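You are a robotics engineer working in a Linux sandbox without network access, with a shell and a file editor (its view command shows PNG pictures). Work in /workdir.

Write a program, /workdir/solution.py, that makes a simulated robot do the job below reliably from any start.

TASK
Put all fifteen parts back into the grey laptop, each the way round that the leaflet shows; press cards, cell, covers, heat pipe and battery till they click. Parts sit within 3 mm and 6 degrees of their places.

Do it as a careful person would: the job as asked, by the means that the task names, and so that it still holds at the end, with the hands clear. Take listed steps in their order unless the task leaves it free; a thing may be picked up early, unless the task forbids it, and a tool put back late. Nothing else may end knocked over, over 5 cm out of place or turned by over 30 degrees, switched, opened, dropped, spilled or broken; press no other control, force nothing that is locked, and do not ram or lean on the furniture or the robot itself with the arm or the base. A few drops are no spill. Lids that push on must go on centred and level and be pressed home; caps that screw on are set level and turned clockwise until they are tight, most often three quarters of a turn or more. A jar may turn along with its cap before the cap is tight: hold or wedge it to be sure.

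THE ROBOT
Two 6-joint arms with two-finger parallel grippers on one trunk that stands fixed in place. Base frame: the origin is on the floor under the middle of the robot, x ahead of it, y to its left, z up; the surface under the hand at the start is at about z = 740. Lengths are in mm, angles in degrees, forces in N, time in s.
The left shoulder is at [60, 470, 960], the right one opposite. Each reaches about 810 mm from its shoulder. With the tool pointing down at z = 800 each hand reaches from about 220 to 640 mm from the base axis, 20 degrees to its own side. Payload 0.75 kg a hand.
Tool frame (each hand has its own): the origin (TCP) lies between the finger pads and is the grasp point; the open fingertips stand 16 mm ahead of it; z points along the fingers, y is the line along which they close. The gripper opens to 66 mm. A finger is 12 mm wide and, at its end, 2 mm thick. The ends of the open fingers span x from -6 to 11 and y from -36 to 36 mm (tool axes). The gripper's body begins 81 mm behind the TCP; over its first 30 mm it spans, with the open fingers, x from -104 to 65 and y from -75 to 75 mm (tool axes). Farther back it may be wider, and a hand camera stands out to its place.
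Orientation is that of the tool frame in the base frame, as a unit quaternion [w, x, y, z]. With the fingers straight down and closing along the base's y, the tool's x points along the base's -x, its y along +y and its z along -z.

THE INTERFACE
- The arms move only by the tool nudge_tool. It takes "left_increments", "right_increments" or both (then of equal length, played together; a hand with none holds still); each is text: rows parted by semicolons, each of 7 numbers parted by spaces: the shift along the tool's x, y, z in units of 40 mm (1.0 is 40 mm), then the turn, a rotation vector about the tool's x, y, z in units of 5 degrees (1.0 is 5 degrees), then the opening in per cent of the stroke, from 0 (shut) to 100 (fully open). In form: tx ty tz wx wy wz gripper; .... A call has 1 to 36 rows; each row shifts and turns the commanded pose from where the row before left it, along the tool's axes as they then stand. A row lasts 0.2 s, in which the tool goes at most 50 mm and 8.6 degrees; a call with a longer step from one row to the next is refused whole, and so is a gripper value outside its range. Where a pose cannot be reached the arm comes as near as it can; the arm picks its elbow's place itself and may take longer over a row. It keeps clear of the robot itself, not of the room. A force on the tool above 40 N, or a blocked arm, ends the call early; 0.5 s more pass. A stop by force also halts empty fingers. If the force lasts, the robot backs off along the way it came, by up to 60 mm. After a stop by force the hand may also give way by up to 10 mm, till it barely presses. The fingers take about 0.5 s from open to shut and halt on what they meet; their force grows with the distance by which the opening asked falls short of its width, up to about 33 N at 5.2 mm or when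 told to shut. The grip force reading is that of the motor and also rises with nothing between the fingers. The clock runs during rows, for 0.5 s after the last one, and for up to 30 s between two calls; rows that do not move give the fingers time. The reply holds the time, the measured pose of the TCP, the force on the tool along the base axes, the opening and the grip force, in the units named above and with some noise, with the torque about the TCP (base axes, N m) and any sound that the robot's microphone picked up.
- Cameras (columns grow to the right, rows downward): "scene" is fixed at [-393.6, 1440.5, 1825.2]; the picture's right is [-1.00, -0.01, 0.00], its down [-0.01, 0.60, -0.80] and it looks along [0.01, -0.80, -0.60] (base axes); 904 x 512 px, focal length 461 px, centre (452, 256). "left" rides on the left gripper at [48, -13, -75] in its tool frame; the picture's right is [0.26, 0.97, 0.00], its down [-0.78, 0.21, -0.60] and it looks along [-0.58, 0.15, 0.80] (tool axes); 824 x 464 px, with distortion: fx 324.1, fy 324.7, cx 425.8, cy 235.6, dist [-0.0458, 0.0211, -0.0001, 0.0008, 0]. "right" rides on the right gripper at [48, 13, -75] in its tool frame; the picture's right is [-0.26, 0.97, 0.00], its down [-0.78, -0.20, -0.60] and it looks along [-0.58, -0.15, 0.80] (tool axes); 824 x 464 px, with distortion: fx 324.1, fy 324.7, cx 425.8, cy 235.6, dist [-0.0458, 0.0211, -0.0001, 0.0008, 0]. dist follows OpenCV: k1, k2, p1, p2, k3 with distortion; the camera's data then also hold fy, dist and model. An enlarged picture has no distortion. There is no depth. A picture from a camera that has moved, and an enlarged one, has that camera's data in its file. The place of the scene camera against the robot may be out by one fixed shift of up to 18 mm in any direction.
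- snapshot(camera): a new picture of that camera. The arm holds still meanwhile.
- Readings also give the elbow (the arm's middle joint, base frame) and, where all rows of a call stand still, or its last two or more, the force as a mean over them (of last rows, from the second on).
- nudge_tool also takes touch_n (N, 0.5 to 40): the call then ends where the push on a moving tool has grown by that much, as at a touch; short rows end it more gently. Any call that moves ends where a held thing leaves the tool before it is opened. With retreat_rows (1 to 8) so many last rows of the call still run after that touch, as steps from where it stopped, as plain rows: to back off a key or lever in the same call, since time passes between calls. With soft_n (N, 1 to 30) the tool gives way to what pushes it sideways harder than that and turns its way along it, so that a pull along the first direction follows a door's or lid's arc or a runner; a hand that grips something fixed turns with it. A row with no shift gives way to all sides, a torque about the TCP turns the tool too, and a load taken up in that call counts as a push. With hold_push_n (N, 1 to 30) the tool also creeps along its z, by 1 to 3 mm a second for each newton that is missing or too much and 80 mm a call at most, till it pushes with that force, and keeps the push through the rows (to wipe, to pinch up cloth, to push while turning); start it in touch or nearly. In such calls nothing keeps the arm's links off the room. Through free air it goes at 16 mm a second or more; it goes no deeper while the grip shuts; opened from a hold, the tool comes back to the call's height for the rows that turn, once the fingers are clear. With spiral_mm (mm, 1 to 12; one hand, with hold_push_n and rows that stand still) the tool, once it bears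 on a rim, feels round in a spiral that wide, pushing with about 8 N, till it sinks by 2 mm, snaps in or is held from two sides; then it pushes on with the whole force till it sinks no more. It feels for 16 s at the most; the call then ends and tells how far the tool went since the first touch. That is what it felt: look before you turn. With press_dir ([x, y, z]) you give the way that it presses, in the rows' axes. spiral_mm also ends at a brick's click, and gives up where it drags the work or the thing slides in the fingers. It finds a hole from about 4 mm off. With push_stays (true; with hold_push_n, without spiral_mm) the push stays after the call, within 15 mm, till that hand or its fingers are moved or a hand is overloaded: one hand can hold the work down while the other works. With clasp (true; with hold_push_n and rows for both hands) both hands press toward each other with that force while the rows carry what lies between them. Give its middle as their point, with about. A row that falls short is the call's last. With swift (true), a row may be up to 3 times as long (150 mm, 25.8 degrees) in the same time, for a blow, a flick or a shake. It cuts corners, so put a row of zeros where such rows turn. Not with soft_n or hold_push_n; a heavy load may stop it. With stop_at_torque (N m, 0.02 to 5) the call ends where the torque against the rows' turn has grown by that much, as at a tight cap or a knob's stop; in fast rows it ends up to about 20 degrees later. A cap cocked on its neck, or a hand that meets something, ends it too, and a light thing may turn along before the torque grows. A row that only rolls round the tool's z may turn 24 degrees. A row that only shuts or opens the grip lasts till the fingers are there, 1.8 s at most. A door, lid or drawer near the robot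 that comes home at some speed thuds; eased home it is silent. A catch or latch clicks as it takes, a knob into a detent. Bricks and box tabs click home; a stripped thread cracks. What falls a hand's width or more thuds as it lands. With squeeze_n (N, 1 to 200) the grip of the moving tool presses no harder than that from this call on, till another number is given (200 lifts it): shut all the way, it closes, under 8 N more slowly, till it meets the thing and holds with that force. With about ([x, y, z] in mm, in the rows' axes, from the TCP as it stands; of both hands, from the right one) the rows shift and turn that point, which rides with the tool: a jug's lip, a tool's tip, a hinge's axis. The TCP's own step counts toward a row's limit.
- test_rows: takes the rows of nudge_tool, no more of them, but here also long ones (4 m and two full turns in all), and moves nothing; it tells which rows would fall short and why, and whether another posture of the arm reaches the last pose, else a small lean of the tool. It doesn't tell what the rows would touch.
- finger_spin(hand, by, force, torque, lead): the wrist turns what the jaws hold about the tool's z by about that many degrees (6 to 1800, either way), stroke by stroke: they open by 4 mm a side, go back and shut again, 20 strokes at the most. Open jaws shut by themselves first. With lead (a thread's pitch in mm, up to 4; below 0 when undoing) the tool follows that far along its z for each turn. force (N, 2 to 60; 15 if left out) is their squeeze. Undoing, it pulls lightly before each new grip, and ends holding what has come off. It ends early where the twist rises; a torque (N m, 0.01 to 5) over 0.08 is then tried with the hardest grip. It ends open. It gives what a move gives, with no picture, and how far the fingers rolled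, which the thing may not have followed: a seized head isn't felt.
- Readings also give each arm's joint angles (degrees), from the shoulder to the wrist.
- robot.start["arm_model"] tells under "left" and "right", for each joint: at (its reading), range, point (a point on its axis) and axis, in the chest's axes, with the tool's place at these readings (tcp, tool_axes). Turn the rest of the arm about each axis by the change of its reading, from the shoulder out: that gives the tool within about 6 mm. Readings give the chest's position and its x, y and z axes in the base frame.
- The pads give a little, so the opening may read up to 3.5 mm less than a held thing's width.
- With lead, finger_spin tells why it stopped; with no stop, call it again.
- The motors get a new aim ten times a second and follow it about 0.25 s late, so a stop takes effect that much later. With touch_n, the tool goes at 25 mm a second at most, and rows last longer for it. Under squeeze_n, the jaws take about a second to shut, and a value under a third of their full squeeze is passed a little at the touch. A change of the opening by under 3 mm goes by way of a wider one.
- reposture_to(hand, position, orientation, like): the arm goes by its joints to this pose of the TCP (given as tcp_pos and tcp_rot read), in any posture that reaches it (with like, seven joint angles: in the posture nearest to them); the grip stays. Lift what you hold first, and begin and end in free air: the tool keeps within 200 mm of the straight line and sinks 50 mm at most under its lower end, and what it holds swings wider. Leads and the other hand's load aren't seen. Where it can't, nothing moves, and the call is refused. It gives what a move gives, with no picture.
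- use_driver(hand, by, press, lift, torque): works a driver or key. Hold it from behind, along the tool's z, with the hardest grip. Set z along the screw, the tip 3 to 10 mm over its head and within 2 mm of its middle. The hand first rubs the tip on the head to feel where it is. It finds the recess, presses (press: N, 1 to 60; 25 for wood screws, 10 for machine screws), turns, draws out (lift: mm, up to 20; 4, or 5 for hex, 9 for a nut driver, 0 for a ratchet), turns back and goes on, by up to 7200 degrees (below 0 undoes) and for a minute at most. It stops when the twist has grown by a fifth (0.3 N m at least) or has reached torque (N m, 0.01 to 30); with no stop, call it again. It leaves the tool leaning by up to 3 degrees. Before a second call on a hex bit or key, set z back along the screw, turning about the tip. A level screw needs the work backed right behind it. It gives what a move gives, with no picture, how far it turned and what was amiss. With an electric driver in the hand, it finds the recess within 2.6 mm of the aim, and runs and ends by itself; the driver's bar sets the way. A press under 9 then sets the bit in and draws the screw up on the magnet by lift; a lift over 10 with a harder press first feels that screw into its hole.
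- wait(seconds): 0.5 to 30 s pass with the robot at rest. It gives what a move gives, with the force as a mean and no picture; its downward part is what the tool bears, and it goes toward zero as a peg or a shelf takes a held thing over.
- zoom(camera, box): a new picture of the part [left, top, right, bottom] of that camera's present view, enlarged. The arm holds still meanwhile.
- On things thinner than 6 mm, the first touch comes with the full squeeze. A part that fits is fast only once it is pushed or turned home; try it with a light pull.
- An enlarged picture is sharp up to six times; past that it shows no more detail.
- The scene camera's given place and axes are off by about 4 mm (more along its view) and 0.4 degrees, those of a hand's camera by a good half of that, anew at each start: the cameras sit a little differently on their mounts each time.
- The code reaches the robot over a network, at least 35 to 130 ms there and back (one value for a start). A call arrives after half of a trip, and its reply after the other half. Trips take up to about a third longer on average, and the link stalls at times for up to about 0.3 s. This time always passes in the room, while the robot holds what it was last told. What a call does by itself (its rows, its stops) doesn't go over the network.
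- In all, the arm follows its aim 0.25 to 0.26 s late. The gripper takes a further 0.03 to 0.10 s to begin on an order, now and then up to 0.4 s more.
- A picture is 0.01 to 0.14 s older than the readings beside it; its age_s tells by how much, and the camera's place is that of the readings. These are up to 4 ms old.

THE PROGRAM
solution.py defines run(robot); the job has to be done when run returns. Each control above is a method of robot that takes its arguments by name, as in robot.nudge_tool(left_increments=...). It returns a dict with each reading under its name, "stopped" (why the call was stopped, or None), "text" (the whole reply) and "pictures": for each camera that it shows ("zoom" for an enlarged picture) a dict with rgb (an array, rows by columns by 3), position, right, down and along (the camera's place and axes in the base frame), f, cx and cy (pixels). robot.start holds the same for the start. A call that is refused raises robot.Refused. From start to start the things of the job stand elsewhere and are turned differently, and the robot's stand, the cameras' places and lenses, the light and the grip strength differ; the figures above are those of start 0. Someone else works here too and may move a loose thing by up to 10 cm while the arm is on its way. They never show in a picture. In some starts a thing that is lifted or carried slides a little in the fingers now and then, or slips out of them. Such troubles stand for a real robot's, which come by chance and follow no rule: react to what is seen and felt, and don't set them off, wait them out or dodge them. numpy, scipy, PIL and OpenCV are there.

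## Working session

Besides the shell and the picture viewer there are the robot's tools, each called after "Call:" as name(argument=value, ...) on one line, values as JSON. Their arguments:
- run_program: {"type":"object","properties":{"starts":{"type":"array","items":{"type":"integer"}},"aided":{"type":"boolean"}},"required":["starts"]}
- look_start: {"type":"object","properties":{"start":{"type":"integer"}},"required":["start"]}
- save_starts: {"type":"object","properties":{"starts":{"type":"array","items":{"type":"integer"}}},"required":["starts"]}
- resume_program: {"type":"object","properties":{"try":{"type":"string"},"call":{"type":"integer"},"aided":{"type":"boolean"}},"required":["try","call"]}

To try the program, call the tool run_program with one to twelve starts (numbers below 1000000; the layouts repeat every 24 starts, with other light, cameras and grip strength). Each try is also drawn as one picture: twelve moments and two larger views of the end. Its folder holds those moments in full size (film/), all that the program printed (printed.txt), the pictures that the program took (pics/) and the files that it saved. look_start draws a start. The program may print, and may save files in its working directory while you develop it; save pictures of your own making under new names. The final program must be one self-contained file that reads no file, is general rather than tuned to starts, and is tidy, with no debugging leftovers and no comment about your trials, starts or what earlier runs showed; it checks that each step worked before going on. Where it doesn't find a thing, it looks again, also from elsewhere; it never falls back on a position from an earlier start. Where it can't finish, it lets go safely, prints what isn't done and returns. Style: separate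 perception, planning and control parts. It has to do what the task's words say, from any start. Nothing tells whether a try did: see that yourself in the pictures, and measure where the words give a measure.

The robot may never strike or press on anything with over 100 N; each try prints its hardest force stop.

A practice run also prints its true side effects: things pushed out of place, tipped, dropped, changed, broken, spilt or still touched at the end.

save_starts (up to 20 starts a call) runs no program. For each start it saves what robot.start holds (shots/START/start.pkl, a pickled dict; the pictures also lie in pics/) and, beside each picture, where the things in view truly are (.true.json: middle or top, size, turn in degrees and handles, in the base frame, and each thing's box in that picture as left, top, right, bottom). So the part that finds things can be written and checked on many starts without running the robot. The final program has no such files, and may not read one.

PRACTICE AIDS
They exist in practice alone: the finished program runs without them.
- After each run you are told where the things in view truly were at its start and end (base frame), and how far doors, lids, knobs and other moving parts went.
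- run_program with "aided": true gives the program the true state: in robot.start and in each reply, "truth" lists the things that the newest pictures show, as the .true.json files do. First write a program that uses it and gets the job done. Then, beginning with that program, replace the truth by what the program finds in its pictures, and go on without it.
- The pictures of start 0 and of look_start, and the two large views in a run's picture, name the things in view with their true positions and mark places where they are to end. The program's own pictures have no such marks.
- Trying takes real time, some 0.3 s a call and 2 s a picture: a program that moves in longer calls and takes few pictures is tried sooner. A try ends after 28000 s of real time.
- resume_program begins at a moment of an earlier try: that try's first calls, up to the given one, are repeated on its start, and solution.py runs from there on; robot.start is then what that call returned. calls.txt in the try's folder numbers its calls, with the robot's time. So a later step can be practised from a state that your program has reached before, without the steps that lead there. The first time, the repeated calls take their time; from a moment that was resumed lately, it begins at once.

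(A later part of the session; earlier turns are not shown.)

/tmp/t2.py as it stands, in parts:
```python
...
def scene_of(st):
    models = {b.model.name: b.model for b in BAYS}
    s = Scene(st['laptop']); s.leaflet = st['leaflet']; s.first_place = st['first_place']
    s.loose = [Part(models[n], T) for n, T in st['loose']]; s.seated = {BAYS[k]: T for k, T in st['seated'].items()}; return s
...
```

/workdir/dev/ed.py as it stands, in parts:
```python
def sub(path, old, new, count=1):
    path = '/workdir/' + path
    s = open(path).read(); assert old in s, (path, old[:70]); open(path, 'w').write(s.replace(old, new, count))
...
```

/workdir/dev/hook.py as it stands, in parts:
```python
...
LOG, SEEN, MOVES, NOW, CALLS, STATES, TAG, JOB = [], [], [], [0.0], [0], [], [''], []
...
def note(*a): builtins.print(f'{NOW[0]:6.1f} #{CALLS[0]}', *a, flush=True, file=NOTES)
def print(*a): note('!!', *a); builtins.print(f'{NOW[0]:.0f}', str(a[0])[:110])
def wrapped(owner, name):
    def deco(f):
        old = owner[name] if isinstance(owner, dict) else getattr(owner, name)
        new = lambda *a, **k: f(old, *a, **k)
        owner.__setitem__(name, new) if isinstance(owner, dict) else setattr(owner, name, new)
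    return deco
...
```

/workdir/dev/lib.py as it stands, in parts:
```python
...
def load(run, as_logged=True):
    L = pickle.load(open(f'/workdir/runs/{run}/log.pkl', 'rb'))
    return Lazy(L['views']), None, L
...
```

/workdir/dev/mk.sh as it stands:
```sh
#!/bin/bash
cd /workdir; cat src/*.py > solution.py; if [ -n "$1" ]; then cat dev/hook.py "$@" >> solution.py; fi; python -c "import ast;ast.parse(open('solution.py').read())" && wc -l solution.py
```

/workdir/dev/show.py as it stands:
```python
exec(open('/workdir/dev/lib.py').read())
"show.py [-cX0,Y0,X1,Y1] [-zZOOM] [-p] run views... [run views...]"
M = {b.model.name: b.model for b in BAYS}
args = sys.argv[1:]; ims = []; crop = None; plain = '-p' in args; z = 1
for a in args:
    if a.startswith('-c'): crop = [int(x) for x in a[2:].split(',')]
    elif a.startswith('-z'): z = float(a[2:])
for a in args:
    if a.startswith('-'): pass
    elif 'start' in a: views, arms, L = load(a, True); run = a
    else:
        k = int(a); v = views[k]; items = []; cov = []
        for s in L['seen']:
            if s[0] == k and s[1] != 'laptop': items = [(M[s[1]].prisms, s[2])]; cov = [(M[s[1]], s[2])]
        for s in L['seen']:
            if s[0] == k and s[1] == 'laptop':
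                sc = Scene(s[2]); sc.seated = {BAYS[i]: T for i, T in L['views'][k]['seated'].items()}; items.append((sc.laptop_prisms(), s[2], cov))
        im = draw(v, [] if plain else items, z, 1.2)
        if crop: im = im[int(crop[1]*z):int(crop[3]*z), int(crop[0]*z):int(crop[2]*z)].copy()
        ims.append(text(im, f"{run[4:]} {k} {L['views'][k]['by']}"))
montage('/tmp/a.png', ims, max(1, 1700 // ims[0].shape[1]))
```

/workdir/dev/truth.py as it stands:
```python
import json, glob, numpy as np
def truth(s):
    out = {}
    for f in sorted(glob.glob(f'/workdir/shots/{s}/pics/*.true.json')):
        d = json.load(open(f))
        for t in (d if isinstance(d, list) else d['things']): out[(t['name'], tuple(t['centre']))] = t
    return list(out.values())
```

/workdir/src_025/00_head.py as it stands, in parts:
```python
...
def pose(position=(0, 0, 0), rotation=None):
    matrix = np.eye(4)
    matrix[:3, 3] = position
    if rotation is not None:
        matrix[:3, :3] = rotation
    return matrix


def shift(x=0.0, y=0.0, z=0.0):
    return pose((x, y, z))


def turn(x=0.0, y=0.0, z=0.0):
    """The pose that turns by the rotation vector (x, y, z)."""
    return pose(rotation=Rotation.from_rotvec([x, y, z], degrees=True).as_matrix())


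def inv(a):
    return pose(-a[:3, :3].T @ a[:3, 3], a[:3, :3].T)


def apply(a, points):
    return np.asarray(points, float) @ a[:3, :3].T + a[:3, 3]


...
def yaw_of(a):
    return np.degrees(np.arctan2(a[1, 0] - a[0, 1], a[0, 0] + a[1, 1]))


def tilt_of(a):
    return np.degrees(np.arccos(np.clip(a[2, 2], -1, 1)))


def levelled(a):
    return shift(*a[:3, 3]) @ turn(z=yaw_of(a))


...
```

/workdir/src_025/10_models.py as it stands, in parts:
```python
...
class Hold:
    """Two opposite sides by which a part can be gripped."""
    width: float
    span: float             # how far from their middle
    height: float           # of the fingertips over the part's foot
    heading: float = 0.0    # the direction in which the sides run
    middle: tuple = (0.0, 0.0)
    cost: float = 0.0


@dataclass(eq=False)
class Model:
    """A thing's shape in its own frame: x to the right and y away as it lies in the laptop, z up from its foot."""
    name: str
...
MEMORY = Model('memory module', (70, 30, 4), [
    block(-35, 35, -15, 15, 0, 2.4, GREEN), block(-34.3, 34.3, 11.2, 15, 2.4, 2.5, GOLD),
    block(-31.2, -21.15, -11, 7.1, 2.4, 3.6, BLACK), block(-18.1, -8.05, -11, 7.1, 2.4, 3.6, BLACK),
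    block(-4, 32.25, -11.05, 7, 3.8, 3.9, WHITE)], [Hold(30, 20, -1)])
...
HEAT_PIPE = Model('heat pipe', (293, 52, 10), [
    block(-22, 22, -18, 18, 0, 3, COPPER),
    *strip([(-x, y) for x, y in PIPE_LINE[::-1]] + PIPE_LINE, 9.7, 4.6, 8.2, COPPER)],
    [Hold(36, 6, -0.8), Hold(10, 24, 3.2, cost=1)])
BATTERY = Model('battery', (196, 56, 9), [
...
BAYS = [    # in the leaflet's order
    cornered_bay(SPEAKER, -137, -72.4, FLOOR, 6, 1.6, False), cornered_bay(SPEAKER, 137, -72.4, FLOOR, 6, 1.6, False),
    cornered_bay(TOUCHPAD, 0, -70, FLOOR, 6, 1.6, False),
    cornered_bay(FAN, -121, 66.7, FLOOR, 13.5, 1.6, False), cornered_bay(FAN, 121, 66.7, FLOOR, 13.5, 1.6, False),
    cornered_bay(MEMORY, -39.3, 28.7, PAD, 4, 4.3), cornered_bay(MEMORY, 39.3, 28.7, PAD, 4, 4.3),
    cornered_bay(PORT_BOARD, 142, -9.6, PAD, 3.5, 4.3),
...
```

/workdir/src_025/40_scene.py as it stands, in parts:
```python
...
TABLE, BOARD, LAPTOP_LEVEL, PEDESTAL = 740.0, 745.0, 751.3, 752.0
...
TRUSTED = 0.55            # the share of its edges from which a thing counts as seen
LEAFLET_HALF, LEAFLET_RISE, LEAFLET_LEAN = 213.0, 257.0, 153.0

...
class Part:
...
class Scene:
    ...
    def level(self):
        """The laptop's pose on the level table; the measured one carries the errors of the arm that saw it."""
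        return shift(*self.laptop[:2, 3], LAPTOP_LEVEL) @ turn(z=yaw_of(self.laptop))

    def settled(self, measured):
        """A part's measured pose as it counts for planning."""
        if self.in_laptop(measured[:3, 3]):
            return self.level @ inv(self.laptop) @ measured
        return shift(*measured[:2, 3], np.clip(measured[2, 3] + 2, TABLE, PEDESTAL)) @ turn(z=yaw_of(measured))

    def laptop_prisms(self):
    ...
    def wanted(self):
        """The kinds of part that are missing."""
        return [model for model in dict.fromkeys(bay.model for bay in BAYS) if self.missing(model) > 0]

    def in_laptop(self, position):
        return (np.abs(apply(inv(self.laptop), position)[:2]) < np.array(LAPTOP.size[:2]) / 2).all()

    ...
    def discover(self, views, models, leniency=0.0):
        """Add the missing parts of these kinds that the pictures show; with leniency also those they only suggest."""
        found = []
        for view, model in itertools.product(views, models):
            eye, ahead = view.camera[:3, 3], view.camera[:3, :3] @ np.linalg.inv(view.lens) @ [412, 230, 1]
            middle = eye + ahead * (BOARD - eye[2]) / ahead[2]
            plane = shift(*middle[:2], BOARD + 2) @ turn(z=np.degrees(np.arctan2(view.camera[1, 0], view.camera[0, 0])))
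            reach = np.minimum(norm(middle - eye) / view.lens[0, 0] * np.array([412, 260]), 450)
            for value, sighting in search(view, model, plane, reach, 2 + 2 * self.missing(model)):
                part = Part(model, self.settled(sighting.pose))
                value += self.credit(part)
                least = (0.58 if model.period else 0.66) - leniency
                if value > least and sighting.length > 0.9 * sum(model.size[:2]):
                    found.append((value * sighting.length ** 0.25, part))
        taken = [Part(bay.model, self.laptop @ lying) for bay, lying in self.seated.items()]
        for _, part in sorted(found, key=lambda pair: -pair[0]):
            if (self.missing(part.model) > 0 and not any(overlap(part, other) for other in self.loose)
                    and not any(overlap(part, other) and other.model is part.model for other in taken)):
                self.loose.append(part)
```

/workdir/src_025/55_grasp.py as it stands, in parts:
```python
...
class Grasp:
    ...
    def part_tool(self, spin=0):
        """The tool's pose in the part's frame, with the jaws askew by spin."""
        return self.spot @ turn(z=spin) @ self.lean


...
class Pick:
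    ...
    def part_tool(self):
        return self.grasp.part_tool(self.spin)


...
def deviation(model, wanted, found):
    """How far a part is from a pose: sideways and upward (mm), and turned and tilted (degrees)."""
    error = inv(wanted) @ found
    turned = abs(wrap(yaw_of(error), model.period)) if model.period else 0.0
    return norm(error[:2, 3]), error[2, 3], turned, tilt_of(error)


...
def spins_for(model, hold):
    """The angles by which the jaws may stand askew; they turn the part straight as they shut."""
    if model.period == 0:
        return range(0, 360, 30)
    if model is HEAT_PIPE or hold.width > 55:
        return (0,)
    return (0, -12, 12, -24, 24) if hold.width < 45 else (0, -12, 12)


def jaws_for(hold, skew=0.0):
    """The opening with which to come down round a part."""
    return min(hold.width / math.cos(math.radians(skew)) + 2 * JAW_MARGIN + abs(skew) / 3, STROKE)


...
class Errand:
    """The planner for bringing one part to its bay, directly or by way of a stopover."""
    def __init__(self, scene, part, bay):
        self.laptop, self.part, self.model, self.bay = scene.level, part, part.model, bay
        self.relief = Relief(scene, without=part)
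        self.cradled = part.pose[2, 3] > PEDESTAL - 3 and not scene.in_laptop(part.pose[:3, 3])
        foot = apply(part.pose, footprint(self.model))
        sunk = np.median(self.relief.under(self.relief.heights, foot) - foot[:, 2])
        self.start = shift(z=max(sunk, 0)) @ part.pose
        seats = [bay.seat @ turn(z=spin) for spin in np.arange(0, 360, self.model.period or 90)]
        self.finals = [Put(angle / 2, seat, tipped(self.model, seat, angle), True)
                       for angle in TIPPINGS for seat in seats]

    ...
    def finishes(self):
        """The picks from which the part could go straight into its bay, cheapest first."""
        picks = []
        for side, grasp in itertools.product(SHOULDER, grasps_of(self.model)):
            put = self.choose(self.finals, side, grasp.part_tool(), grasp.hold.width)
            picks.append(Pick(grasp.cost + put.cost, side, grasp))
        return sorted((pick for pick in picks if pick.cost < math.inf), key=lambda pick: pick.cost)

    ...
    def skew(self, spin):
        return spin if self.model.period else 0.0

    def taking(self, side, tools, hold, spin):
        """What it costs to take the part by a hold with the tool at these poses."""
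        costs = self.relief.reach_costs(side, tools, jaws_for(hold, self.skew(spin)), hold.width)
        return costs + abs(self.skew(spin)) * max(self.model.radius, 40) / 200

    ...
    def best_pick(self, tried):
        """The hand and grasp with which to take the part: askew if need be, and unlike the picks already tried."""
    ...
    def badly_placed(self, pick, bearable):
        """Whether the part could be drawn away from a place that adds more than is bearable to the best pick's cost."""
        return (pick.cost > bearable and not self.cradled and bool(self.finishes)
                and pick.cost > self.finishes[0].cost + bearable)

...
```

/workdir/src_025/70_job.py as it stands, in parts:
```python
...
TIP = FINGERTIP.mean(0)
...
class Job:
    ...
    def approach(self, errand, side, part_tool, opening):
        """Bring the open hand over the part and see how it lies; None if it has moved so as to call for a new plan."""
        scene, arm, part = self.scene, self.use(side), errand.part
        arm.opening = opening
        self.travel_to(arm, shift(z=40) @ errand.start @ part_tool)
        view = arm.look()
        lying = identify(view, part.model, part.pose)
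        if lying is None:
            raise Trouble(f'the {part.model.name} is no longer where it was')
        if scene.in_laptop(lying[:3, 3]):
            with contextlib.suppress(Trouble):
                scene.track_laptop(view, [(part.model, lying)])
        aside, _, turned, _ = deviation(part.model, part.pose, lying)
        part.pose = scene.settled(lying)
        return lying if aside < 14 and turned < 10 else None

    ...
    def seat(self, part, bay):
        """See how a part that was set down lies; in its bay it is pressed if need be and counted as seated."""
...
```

```bash
cd /workdir; export OMP_NUM_THREADS=1; python dev/show.py -p -z2 -c200,0,620,200 025_start110 157 161 165 025_start111 77 2>&1 | tail -3; grep -o '"name": "[^"]*pipe[^}]*}' -m1 start0/pics/*.true.json shots/*/pics/*scene*.true.json 2>/dev/null | head -2 | cut -c1-500
```

```text
shots/0/pics/000_scene.true.json:"name": "copper heat pipe", "centre": [266.0, -1.0, 754.0], "size": [293.0, 52.0, 10.0], "yaw": -86.0, "tilt": 0, "foot_top_z": [749.0, 759.0], "box": [271, 233, 295, 281]}
shots/1/pics/000_scene.true.json:"name": "copper heat pipe", "centre": [311.0, -5.0, 754.0], "size": [293.0, 52.0, 10.0], "yaw": -91.0, "tilt": 0, "foot_top_z": [749.0, 759.0], "box": [288, 202, 305, 249]}
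```

View /tmp/a.png

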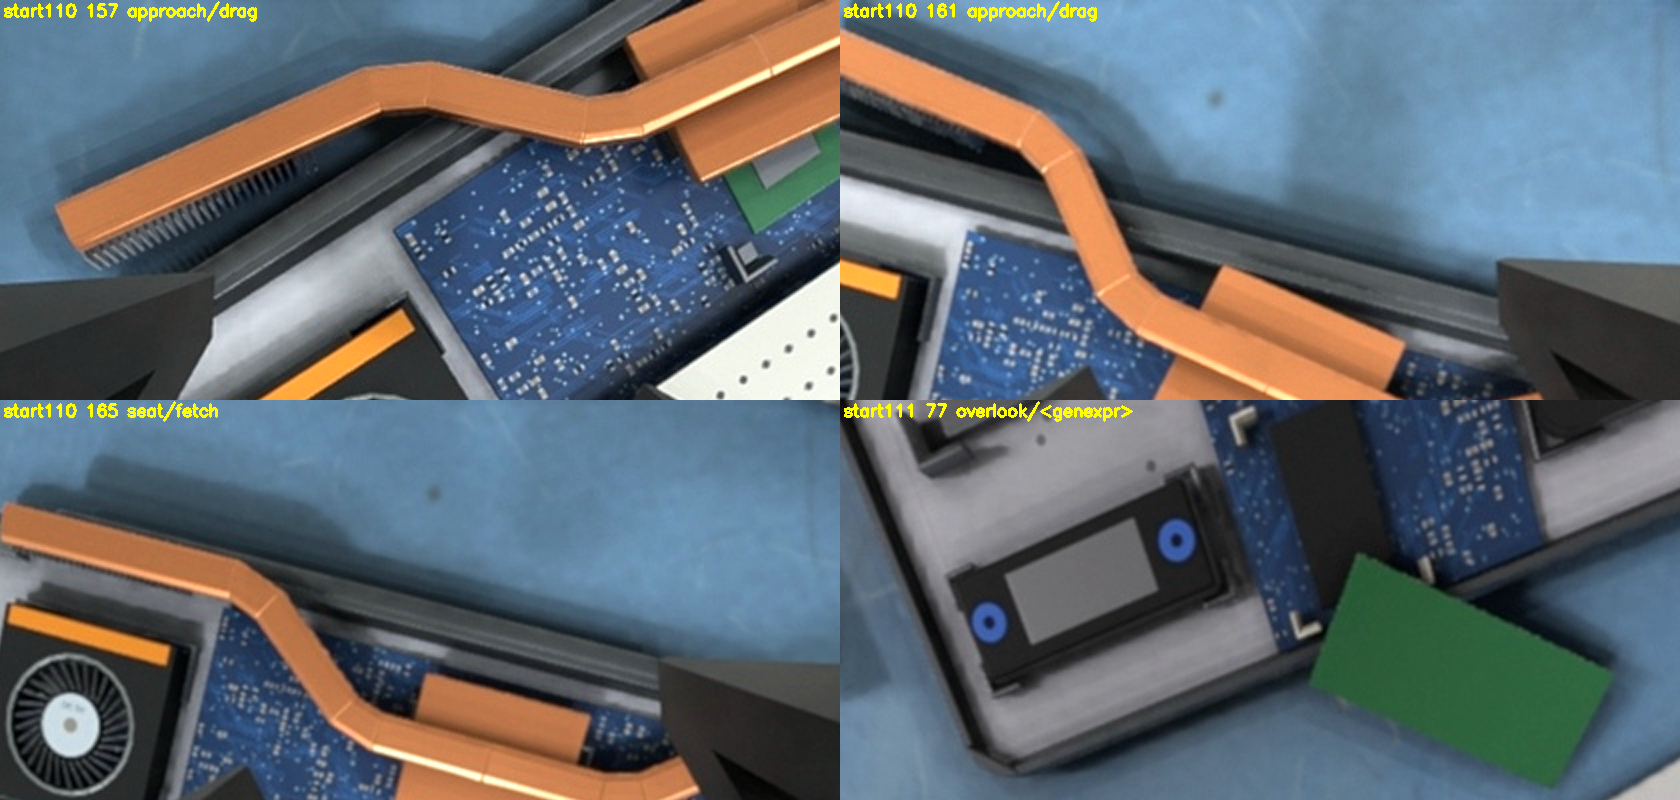

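```bash
cd /workdir; export OMP_NUM_THREADS=1; cat > /tmp/e.py <<'EOF'
exec(open('/workdir/dev/ed.py').read())
sub('src/10_models.py', """    cost: float = 0.0


@dataclass(eq=False)
class Model""", """    cost: float = 0.0
    rolls: bool = False     # whether it is a bar that rolls into line between the jaws


@dataclass(eq=False)
class Model""")
sub('src/10_models.py', "Hold(10, 24, 3.2, cost=1)", "Hold(10, 24, 3.2, cost=1, rolls=True)")
sub('src/55_grasp.py', "return self.spot @ turn(z=spin) @ self.lean", "return self.spot @ (turn(x=spin) if self.hold.rolls else turn(z=spin)) @ self.lean")
sub('src/55_grasp.py', """    if model is HEAT_PIPE or hold.width > 55:""", """    if hold.rolls:
        return 0, *range(-30, -9, 5), *range(10, 31, 5)
    if model is HEAT_PIPE or hold.width > 55:""")
sub('src/55_grasp.py', """    return min(hold.width / math.cos(math.radians(skew))""", """    skew *= not hold.rolls
    return min(hold.width / math.cos(math.radians(skew))""")
sub('src/55_grasp.py', "abs(self.skew(spin)) * max(self.model.radius, 40) / 200", "abs(self.skew(spin)) * np.clip(self.model.radius, 40, 100) / 200")
sub('src/55_grasp.py', """        self.cradled = part.pose[2, 3] > PEDESTAL - 3 and not scene.in_laptop(part.pose[:3, 3])
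""", """        self.cradled = (part.pose[2, 3] > PEDESTAL - 3 and tilt_of(part.pose) < LEANING
                        and not scene.in_laptop(part.pose[:3, 3]))
""")
sub('src/40_scene.py', """LEAFLET_HALF, LEAFLET_RISE""", """LEANING = 7.0             # the tilt from which a part counts as leaning on something
LEAFLET_HALF, LEAFLET_RISE""")
sub('src/40_scene.py', """        return shift(*measured[:2, 3], np.clip(measured[2, 3] + 2, TABLE, PEDESTAL)) @ turn(z=yaw_of(measured))
""", """        lying = measured if tilt_of(measured) > LEANING else levelled(measured)
        return pose([*measured[:2, 3], np.clip(measured[2, 3] + 2, TABLE, PEDESTAL)], lying[:3, :3])
""")
sub('src/40_scene.py', "part = Part(model, self.settled(sighting.pose))", "part = Part(model, self.settled(sighting.pose))")
sub('src/70_job.py', """        aside, _, turned, _ = deviation(part.model, part.pose, lying)
        part.pose = scene.settled(lying)
        return lying if aside < 14 and turned < 10 else None""", """        aside, _, turned, tilt = deviation(part.model, part.pose, scene.settled(lying))
        part.pose = scene.settled(lying)
        return lying if aside < 14 and turned < 10 and tilt < LEANING else None""")
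EOF
python /tmp/e.py; sed -n 56,80p src/00_head.py; cat dev/pl.py; cat /tmp/t2.py | head -20
```

```text
def rotvec(a):
    return Rotation.from_matrix(a[:3, :3]).as_rotvec(degrees=True)


def yaw_of(a):
    return np.degrees(np.arctan2(a[1, 0] - a[0, 1], a[0, 0] + a[1, 1]))


def tilt_of(a):
    return np.degrees(np.arccos(np.clip(a[2, 2], -1, 1)))


def levelled(a):
    return shift(*a[:3, 3]) @ turn(z=yaw_of(a))


def wrap(angle, period=360.0):
    return (angle + period / 2) % period - period / 2


def norm(vector):
    return float(np.linalg.norm(vector))

"pl.py layouts...: the planner alone, from the true places"
exec(open('/workdir/dev/lib.py').read())
from multiprocessing import Pool
cv2.setNumThreads(1)
laps=pickle.load(open('/workdir/dev/laps.pkl','rb'))
LEAF={0:(30,178),16:(81,229),4:(-90,232),18:(-35,185),2:(-85,215),13:(25,220),14:(45,175),22:(-10,220),23:(-25,225),3:(20,230),5:(-15,180),6:(40,205),8:(85,190),1:(65,168),11:(70,230),20:(40,180)}
def pitch_of(T): return np.degrees(np.arcsin(T[2,0]))
class A: side='left'; tool=shift(400,300,900)@facing(180,0)
def scene_for(s):
    L=shift(round((laps[s][0,3]-497)/50)*50+497,round((laps[s][1,3]-30)/50)*50+30,LAPTOP_LEVEL)@turn(z=-90)
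    sc=Scene(L); sc.leaflet=L@shift(*LEAF.get(s,(0,200)),-11); sc.loose=[Part(m,T) for m,T,t in true_parts(s)]; return sc
def plan(sc, p, b):
    L=sc.level; w=(b.model.name.split()[-1][:4] if 'heat' in b.model.name else b.model.name[:4])+' '
    for leg in range(6):
        E=Errand(sc,p,b); k=E.best_pick([])
        t=best_drag(E,A) if E.badly_placed(k,14+3*leg) else None
        if k.side is None or t:
            if t is None: return w.upper()+'XX'+('' if E.finishes else 'bay')+str(p.pose[:2,3].astype(int))
            w+=f'DRAG{t.side[0]}{p.pose[:2,3].astype(int)}'; p.pose=t.move@p.pose; continue
        put=E.best_put(k.side,k.grasp.part_tool(),k.grasp.hold.width)
        w+=f'{k.side[0]}{pitch_of(k.grasp.part_tool()):.0f}'+(f'w{k.grasp.hold.width}' if k.grasp.hold is not p.model.holds[0] else '')+(f's{k.spin}' if k.spin and p.model.period else '')+(f'/T{tilt_of(put.standing):.0f}' if tilt_of(put.standing)>1 else '')+(f'({k.cost:.0f})' if k.cost>8 else '')
        p.pose=L@put.lying
        if put.final:
            t=best_touch(Errand(sc,p,b),A) if b.clicks else None
            return w+(f' P{t.cost:.0f}' if t and t.cost>10 else '')
        w+='>%.0f,%.0f,%.0f>'%(*put.lying[:2,3],yaw_of(put.lying))
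    return w.upper()+'LOOP'
def work(s):
    sc=scene_for(s); line=[]; t0=time.time(); h=best_haul(sc); head=f'{s} {sc.level[:2,3].astype(int)}'
    if h and not os.environ.get('NOHAUL'): head+=f' haul {h.side[0]} {h.move[:2,3]} at {apply(h.part_tool,TIP).round()} pitch {pitch_of(h.part_tool):.0f} cost {h.cost:.1f}'; sc.laptop=h.move@sc.laptop
    for b in BAYS:
        ps=[p for p in sc.loose if p.model is b.model]
        if not ps: line.append(b.model.name[:4]+' ?'); continue
        side=np.sign(-b.seat[0,3]); p=max(ps,key=lambda p:side*p.pose[1,3])
        line.append(plan(sc,p,b)); sc.loose.remove(p); sc.seated[b]=b.seat
    return head+'\n   '+' | '.join(w for w in line if len(w)>8)+' %.0fs'%(time.time()-t0)
if __name__=='__main__':
    with Pool(2) as pool:
        for r in pool.imap(work,map(int,sys.argv[1:])): print(r,flush=True)
exec(open('/workdir/dev/lib.py').read())
def scene_of(st):
    models = {b.model.name: b.model for b in BAYS}
    s = Scene(st['laptop']); s.leaflet = st['leaflet']; s.first_place = st['first_place']
    s.loose = [Part(models[n], T) for n, T in st['loose']]; s.seated = {BAYS[k]: T for k, T in st['seated'].items()}; return s
if __name__ == '__main__':
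    L = pickle.load(open('/workdir/runs/020_start76/log.pkl', 'rb'))
    s = scene_of(L['states'][8]); p = [p for p in s.loose if p.model is PORT_BOARD][0]; print(p.pose[:3, 3], yaw_of(p.pose), s.level[:3, 3])
    E = Errand(s, p, BAYS[7])
    picks = [pick for side in SHOULDER for hold in E.model.holds for spin in spins_for(E.model, hold) for pick in E.picks(side, hold, spin)]
    for k in sorted(picks, key=lambda k: k.cost)[:12]:
        T = E.start @ k.part_tool
        print(k.side, round(k.cost, 1), k.grasp.hold.width, k.spin, apply(k.grasp.part_tool(), TIP), inverse(k.side, T), E.best_put(k.side, k.grasp.part_tool(), k.grasp.hold.width).cost)
    print(len(E.finishes), len(E.stopovers)); print(sorted({(int(u.lying[0,3]), int(u.lying[1,3])) for u in E.stopovers}))
```

```bash
cd /workdir; export OMP_NUM_THREADS=1; cat dev/lib.py | head -40; cat > /tmp/t20.py <<'EOF'
__name__='x'; exec(open('/tmp/t2.py').read())
from multiprocessing import Pool
for run in sys.argv[1:]:
    views,_,L=load(run); st=L['states'][0]; sc=scene_of(st); sc.loose=[]
    LEANING=0.0
    sw=[v for v,l in zip(views,L['views']) if l['call']<=st['calls']][9:15]
    sc.discover(sw, sc.wanted())
    print(run, [(p.model.name[:4], round(tilt_of(p.pose))) for p in sc.loose], flush=True)
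EOF
(python /tmp/t20.py 025_start106 025_start108 025_start112 > /tmp/o1 2>&1 &); python /tmp/t20.py 025_start113 025_start115 025_start116; sleep 5; cat /tmp/o1
```

```text
import glob, pickle, sys, json, time
import os
for _f in sorted(glob.glob(os.environ.get('SRC', '/workdir/src') + '/*.py')): exec(compile(open(_f).read(), _f, 'exec'))
np.set_printoptions(suppress=True, precision=2, linewidth=220)
exec(open('/workdir/dev/truth.py').read())
def save(f, im): cv2.imwrite(f, np.ascontiguousarray(np.clip(im, 0, 255).astype('u1')[..., ::-1]))
def _m(p, R): return pose(p, Rotation.from_matrix(np.array(R).T).as_matrix())
CAM = {'left': _m([47.6, -13, -75], [[0.257, 0.966, 0], [-0.775, 0.206, -0.598], [-0.578, 0.153, 0.802]]), 'right': _m([47.6, 12.6, -74.8], [[-0.257, 0.966, 0], [-0.775, -0.206, -0.598], [-0.578, -0.153, 0.802]])}
class FakeArm:
    def __init__(s, side, offsets=None, mount=None): s.side = side; s.offsets = np.zeros(6) if offsets is None else np.array(offsets); s.mount = CAM[side] if mount is None else mount
def draw(view, items, scale=1, gain=1):
    "items: (prisms, pose[, covers])"
    im = cv2.resize(np.clip(view.image * gain, 0, 255).astype('u1'), None, fx=scale, fy=scale, interpolation=cv2.INTER_CUBIC)
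    for it in items:
        e = expected_edges(view, *it)
        if len(e.points) == 0: continue
        off, found = measure_edges(view.image, e, 3.0); found = ((abs(off) < 1.7) * found).max(1) > 0.5
        for p, f in zip((e.pixels + 0.5) * scale - 0.5, found): cv2.circle(im, tuple((p * 16).astype(int)), 12, (0, 255, 0) if f else (255, 0, 255), -1, cv2.LINE_AA, 4)
    return im
def montage(f, ims, cols, scale=1):
    ims = [cv2.resize(np.clip(i, 0, 255).astype('u1'), None, fx=scale, fy=scale, interpolation=cv2.INTER_AREA) for i in ims]
    h = max(i.shape[0] for i in ims); w = max(i.shape[1] for i in ims)
    M = np.zeros(((len(ims) + cols - 1) // cols * h, cols * w, 3), np.uint8)
    for k, im in enumerate(ims): M[k // cols * h:k // cols * h + im.shape[0], k % cols * w:k % cols * w + im.shape[1]] = im
    save(f, M)
def text(im, s, y=16): cv2.putText(im, s, (3, y), 0, 0.55, (255, 255, 0), 2); return im
def make_view(l, k=0):
    a = FakeArm(l['side'], l['offsets'], l['mount']); a.given_mount = l['given']; K = l['lens']
    v = View(dict(rgb=cv2.imdecode(l['jpg'], 1), f=K[0, 0], cx=K[0, 2] + .5, cy=K[1, 2] + .5), a, l['joints'], l['gap']); v.tag = l['tag']; v.t = l['t']; v.number = k
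    return v
class Lazy:
    def __init__(s, logs): s.logs = logs
    def __len__(s): return len(s.logs)
    def __getitem__(s, k): return make_view(s.logs[k], k)
def load(run, as_logged=True):
    L = pickle.load(open(f'/workdir/runs/{run}/log.pkl', 'rb'))
    return Lazy(L['views']), None, L
def calib(views, arms):
    for a in arms.values(): calibrate_mount(a, [v for v in views if v.arm is a and v.tag in ('sweep', 'first', 'calib')])
    for v in views: v.locate()
025_start113 [('batt', 1), ('touc', 2), ('heat', 5), ('spea', 1), ('fan', 1), ('driv', 2), ('wire', 1), ('heat', 3), ('cloc', 0)]
025_start115 [('heat', 1), ('fan', 2), ('touc', 5), ('batt', 3), ('spea', 4), ('driv', 4), ('wire', 3), ('cloc', 1)]
025_start116 [('heat', 8), ('touc', 5), ('fan', 4), ('spea', 3), ('batt', 3), ('spea', 3), ('driv', 1), ('wire', 4), ('cloc', 0)]
025_start106 [('heat', 3), ('fan', 3), ('touc', 1), ('batt', 1), ('spea', 4), ('wire', 3), ('driv', 1), ('cloc', 0), ('heat', 4)]
025_start108 [('heat', 2), ('fan', 2), ('touc', 2), ('spea', 2), ('wire', 2), ('driv', 3), ('batt', 3), ('cloc', 1)]
025_start112 [('touc', 3), ('heat', 2), ('fan', 1), ('driv', 3), ('wire', 2), ('spea', 0), ('batt', 1), ('cloc', 0)]
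```

```bash
cd /workdir; export OMP_NUM_THREADS=1; cat > /tmp/e.py <<'EOF'
exec(open('/workdir/dev/ed.py').read())
sub('src/40_scene.py', "LEANING = 7.0  ", "LEANING = 5.0  ")
sub('src/40_scene.py', "def settled(self, measured):", "def settled(self, measured, least_tilt=LEANING):")
sub('src/40_scene.py', "tilt_of(measured) > LEANING else", "tilt_of(measured) > least_tilt else")
sub('src/40_scene.py', "part = Part(model, self.settled(sighting.pose))", "part = Part(model, self.settled(sighting.pose, 12))")
sub('src/70_job.py', "turned < 10 and tilt < LEANING else None", "turned < 10 and tilt < 8 else None")
EOF
python /tmp/e.py; cat > /tmp/t21.py <<'EOF'
__name__='x'; exec(open('/tmp/t2.py').read())
def pitch_of(T): return np.degrees(np.arcsin(T[2,0]))
def show(sc,p,b):
    t=time.time(); E=Errand(sc,p,b); k=E.best_pick([])
    print((inv(sc.level)@p.pose)[:3,3], round(yaw_of(inv(sc.level)@p.pose)), round(tilt_of(p.pose)), k.side, round(k.cost,1), k.side and (k.spin, k.grasp.hold.width, round(pitch_of(k.grasp.part_tool())), apply(k.grasp.part_tool(),TIP).round()), 'bad' * E.badly_placed(k,14), round(E.finishes[0].cost,1), f'{time.time()-t:.1f}s')
views,_,L=load('025_start110'); sc=scene_of(L['states'][16]); p=sc.loose[0]; show(sc,p,BAYS[13])
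for s in L['seen']:
    if s[1]=='heat pipe' and s[0] in (157,158,161,162,163): p.pose=sc.settled(s[2]); show(sc,p,BAYS[13])
for run in ('024_start100','024_start101','024_start98'):
    views,_,L=load(run); st=[s for s in L['states'] if len(s['seated'])==13][0]; sc=scene_of(st); p=[p for p in sc.loose if p.model is HEAT_PIPE][0]; print(run)
    for d in ((0,0,0,0),(5,-6,2.5,3),(0,8,2.5,0),(-10,15,3,5),(0,25,3,0)):
        p.pose=sc.level@BAYS[13].seat@shift(*d[:3])@turn(z=d[3]); show(sc,p,BAYS[13])
views,_,L=load('025_start111'); sc=scene_of(L['states'][6]); p=[p for p in sc.loose if p.model is MEMORY]; p=min(p,key=lambda p:abs(p.pose[1,3]+220))
p.pose=sc.settled([s for s in L['seen'] if s[0]==68][0][2]); show(sc,p,BAYS[5])
EOF
python /tmp/t21.py
```

```text
Traceback (most recent call last):
  File "/tmp/t21.py", line 6, in <module>
    views,_,L=load('025_start110'); sc=scene_of(L['states'][16]); p=sc.loose[0]; show(sc,p,BAYS[13])
                                                                                 ~~~~^^^^^^^^^^^^^^^
  File "/tmp/t21.py", line 5, in show
    print((inv(sc.level)@p.pose)[:3,3], round(yaw_of(inv(sc.level)@p.pose)), round(tilt_of(p.pose)), k.side, round(k.cost,1), k.side and (k.spin, k.grasp.hold.width, round(pitch_of(k.grasp.part_tool())), apply(k.grasp.part_tool(),TIP).round()), 'bad' * E.badly_placed(k,14), round(E.finishes[0].cost,1), f'{time.time()-t:.1f}s')
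                                                                                                                                                                                                                                                     ~~~~~~^~~~~~~~~~~~~~~~~~~~~~
TypeError: can't multiply sequence by non-int of type 'numpy.bool'
```

```bash
cd /workdir; export OMP_NUM_THREADS=1; sed -i "s/'bad' \* E.badly_placed(k,14)/'bad' * bool(E.badly_placed(k,14))/" /tmp/t21.py; python /tmp/t21.py
```

```text
[ 1.27 84.37  5.54] 0 1 right 17.2 (15, 10, 35, array([20.,  0.,  6.]))  8.9 10.6s
[-2.07 92.22  1.27] -13 20 right 27.2 (30, 10, 38, array([20.,  0.,  6.])) bad 8.9 10.3s
[-0.55 92.86  5.03] -8 13 right 22.9 (25, 10, 38, array([20.,  0.,  6.]))  8.9 10.3s
[-0.32 92.97  3.68] -9 12 right 22.2 (25, 10, 35, array([20.,  0.,  6.]))  8.9 11.2s
[ 2.52 88.12  5.15] -6 6 right 17.8 (15, 10, 35, array([20.,  0.,  6.]))  8.9 11.4s
[ 2.35 87.86  5.13] -6 6 right 18.1 (15, 10, 35, array([20.,  0.,  6.]))  8.9 11.3s
024_start100
[-0.   77.    1.95] 0 0 left 36.6 (25, 10, 27, array([-21.,   0.,   7.])) bad 15.1 2.6s
[ 5.   71.    4.45] 3 0 left 30.8 (20, 10, 32, array([-20.,   0.,   6.])) bad 15.1 2.3s
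[-0.   85.    4.45] 0 0 left 31.2 (30, 10, 27, array([-21.,   0.,   5.])) bad 15.1 2.9s
[-10.    92.     4.95] 5 0 left 30.7 (25, 10, 32, array([-20.,   0.,   6.])) bad 15.1 3.0s
[ -0.   102.     4.95] 0 0 None inf None bad 15.1 0.4s
024_start101
[ 0.   77.    1.95] 0 0 right 17.0 (10, 10, 35, array([20.,  0.,  6.]))  8.6 2.6s
[ 5.   71.    4.45] 3 0 right 14.8 (10, 10, 35, array([20.,  0.,  6.]))  8.6 2.9s
[ 0.   85.    4.45] 0 0 right 16.9 (15, 10, 35, array([20.,  0.,  6.]))  8.6 3.5s
[-10.    92.     4.95] 5 0 right 21.9 (25, 10, 35, array([20.,  0.,  6.]))  8.6 3.9s
[  0.   102.     4.95] 0 0 right 21.3 (20, 10, 35, array([20.,  0.,  6.]))  8.6 3.6s
024_start98
[-0.   77.    1.95] 0 0 right 13.0 (10, 10, 27, array([9., 0., 5.]))  5.8 0.5s
[ 5.   71.    4.45] 3 0 right 11.3 (10, 10, 35, array([20.,  0.,  6.]))  5.8 3.2s
[-0.   85.    4.45] 0 0 right 11.5 (10, 10, 35, array([20.,  0.,  6.]))  5.8 0.6s
[-10.    92.     4.95] 5 0 right 15.7 (15, 10, 35, array([20.,  0.,  6.]))  5.8 0.6s
[ -0.   102.     4.95] 0 0 right 14.9 (15, 10, 35, array([20.,  0.,  6.]))  5.8 0.5s
[196.43 -46.35  -0.38] 19 13 right 10.2 (0, 30, 21, array([-3.,  0.,  1.]))  0.0 3.3s
```

```bash
cd /workdir; python - <<'EOF'
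import json
d=json.load(open('shots/0/pics/000_scene.true.json'))
t=d if isinstance(d,list) else [v for v in d.values() if isinstance(v,list)][0]
print([x['name'] for x in t]); print(t[3])
EOF
cat > dev/stress.py <<'EOF'

# ---- practice only: parts are let fall on purpose
RNG, ARMED, DROPPED, WATCH = [None], [None], set(), [None]
KEY = {'wireless card': 'wireless', 'clock cell': 'cell', 'drive card': 'drive', 'port board': 'port', 'memory module': 'memory', 'heat spreader': 'spreader', 'heat pipe': 'pipe'}
RATE = 0.5
@wrapped(Job, 'deliver')
def _(old, self, errand, arm, held, width, taken):
    rng = RNG[0]; k = BAYS.index(errand.bay)
    if rng.random() < (0.08 if k in DROPPED else RATE):
        DROPPED.add(k); ARMED[0] = dict(skip=0 if rng.random() < 0.8 else int(rng.integers(1, 3)), width=width, side=arm.side, name=errand.model.name)
    try: return old(self, errand, arm, held, width, taken)
    finally: ARMED[0] = None
@wrapped(Link, 'call')
def _(old, self, control, **k):
    if RNG[0] is None: RNG[0] = np.random.default_rng(int(abs(np.sum(self.robot.start['left_tcp_pos']) * 1000 + np.sum(self.robot.start['right_tcp_pos']) * 77)))
    a = ARMED[0]
    if a and control == 'nudge_tool' and (key := a['side'] + '_increments') in k and float(k[key].split()[-1]) == 0:
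        if a['skip']: a['skip'] -= 1
        else:
            rows = k[key].split(';'); n = int(RNG[0].integers(len(rows))); rows = (rows + ['0 0 0 0 0 0 0'])[:n + 2]
            rows = rows[:n] + [' '.join(r.split()[:6] + [f"{min(a['width'] + 3, 66) / 0.66:.1f}"]) for r in rows[n:]]
            ARMED[0] = None; old(self, control, **{key: ';'.join(rows)})
            r = dict(old(self, control, **{key: '0 0.0 0 0 0 0 %.1f' % (min(a['width'] + 8, 66) / 0.66)}))
            r['stopped'] = f'FORCED drop in row {n}'; r[a['side'] + '_finger_gap'] = 0.0; WATCH[0] = a['name']
            note('   FORCED', a['name'], 'hand at', apply(JOB[0].busy.tool, TIP).round(), '->', np.round(r[a['side'] + '_tcp_pos']))
            JOB[0].busy.opening = min(a['width'] + 8, 66)
            return r
    r = old(self, control, **k)
    if WATCH[0] and control == 'zoom':
        found = [(t['centre'], t['yaw'], t.get('tilt')) for t in r.get('truth', []) if KEY.get(WATCH[0], WATCH[0]) in t['name']]
        if found: note('   TRUTH', WATCH[0], found); WATCH[0] = None
    return r
def print(*a):
    note('!!', *a)
    if 'FORCED' not in str(a[0]): builtins.print(f'{NOW[0]:.0f}', str(a[0])[:70])
EOF
dev/mk.sh dev/stress.py; python dev/pl.py 0 1 4 11 14 19 22 > /tmp/pl_new5.txt; for l in 0 1 4 11 14 19 22; do diff <(grep -A1 "^$l " /tmp/pl_new4.txt | sed 's/ [0-9]*s$//') <(grep -A1 "^$l " /tmp/pl_new5.txt| sed 's/ [0-9]*s$//'); done
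```

```text
['laptop touchpad', 'laptop speaker', 'laptop speaker', 'cooling fan', 'cooling fan', 'green memory module', 'green memory module', 'black drive card', 'white wireless card', 'clock cell', 'red port board', 'copper heat pipe', 'blue heat spreader', 'perforated shield', 'slim battery', 'wide parts board']
{'name': 'cooling fan', 'centre': [700.0, 305.0, 744.0], 'size': [54.0, 54.0, 9.0], 'yaw': 60.0, 'tilt': 0, 'foot_top_z': [740.0, 749.0], 'box': [120, 303, 145, 320]}
2120 solution.py
```

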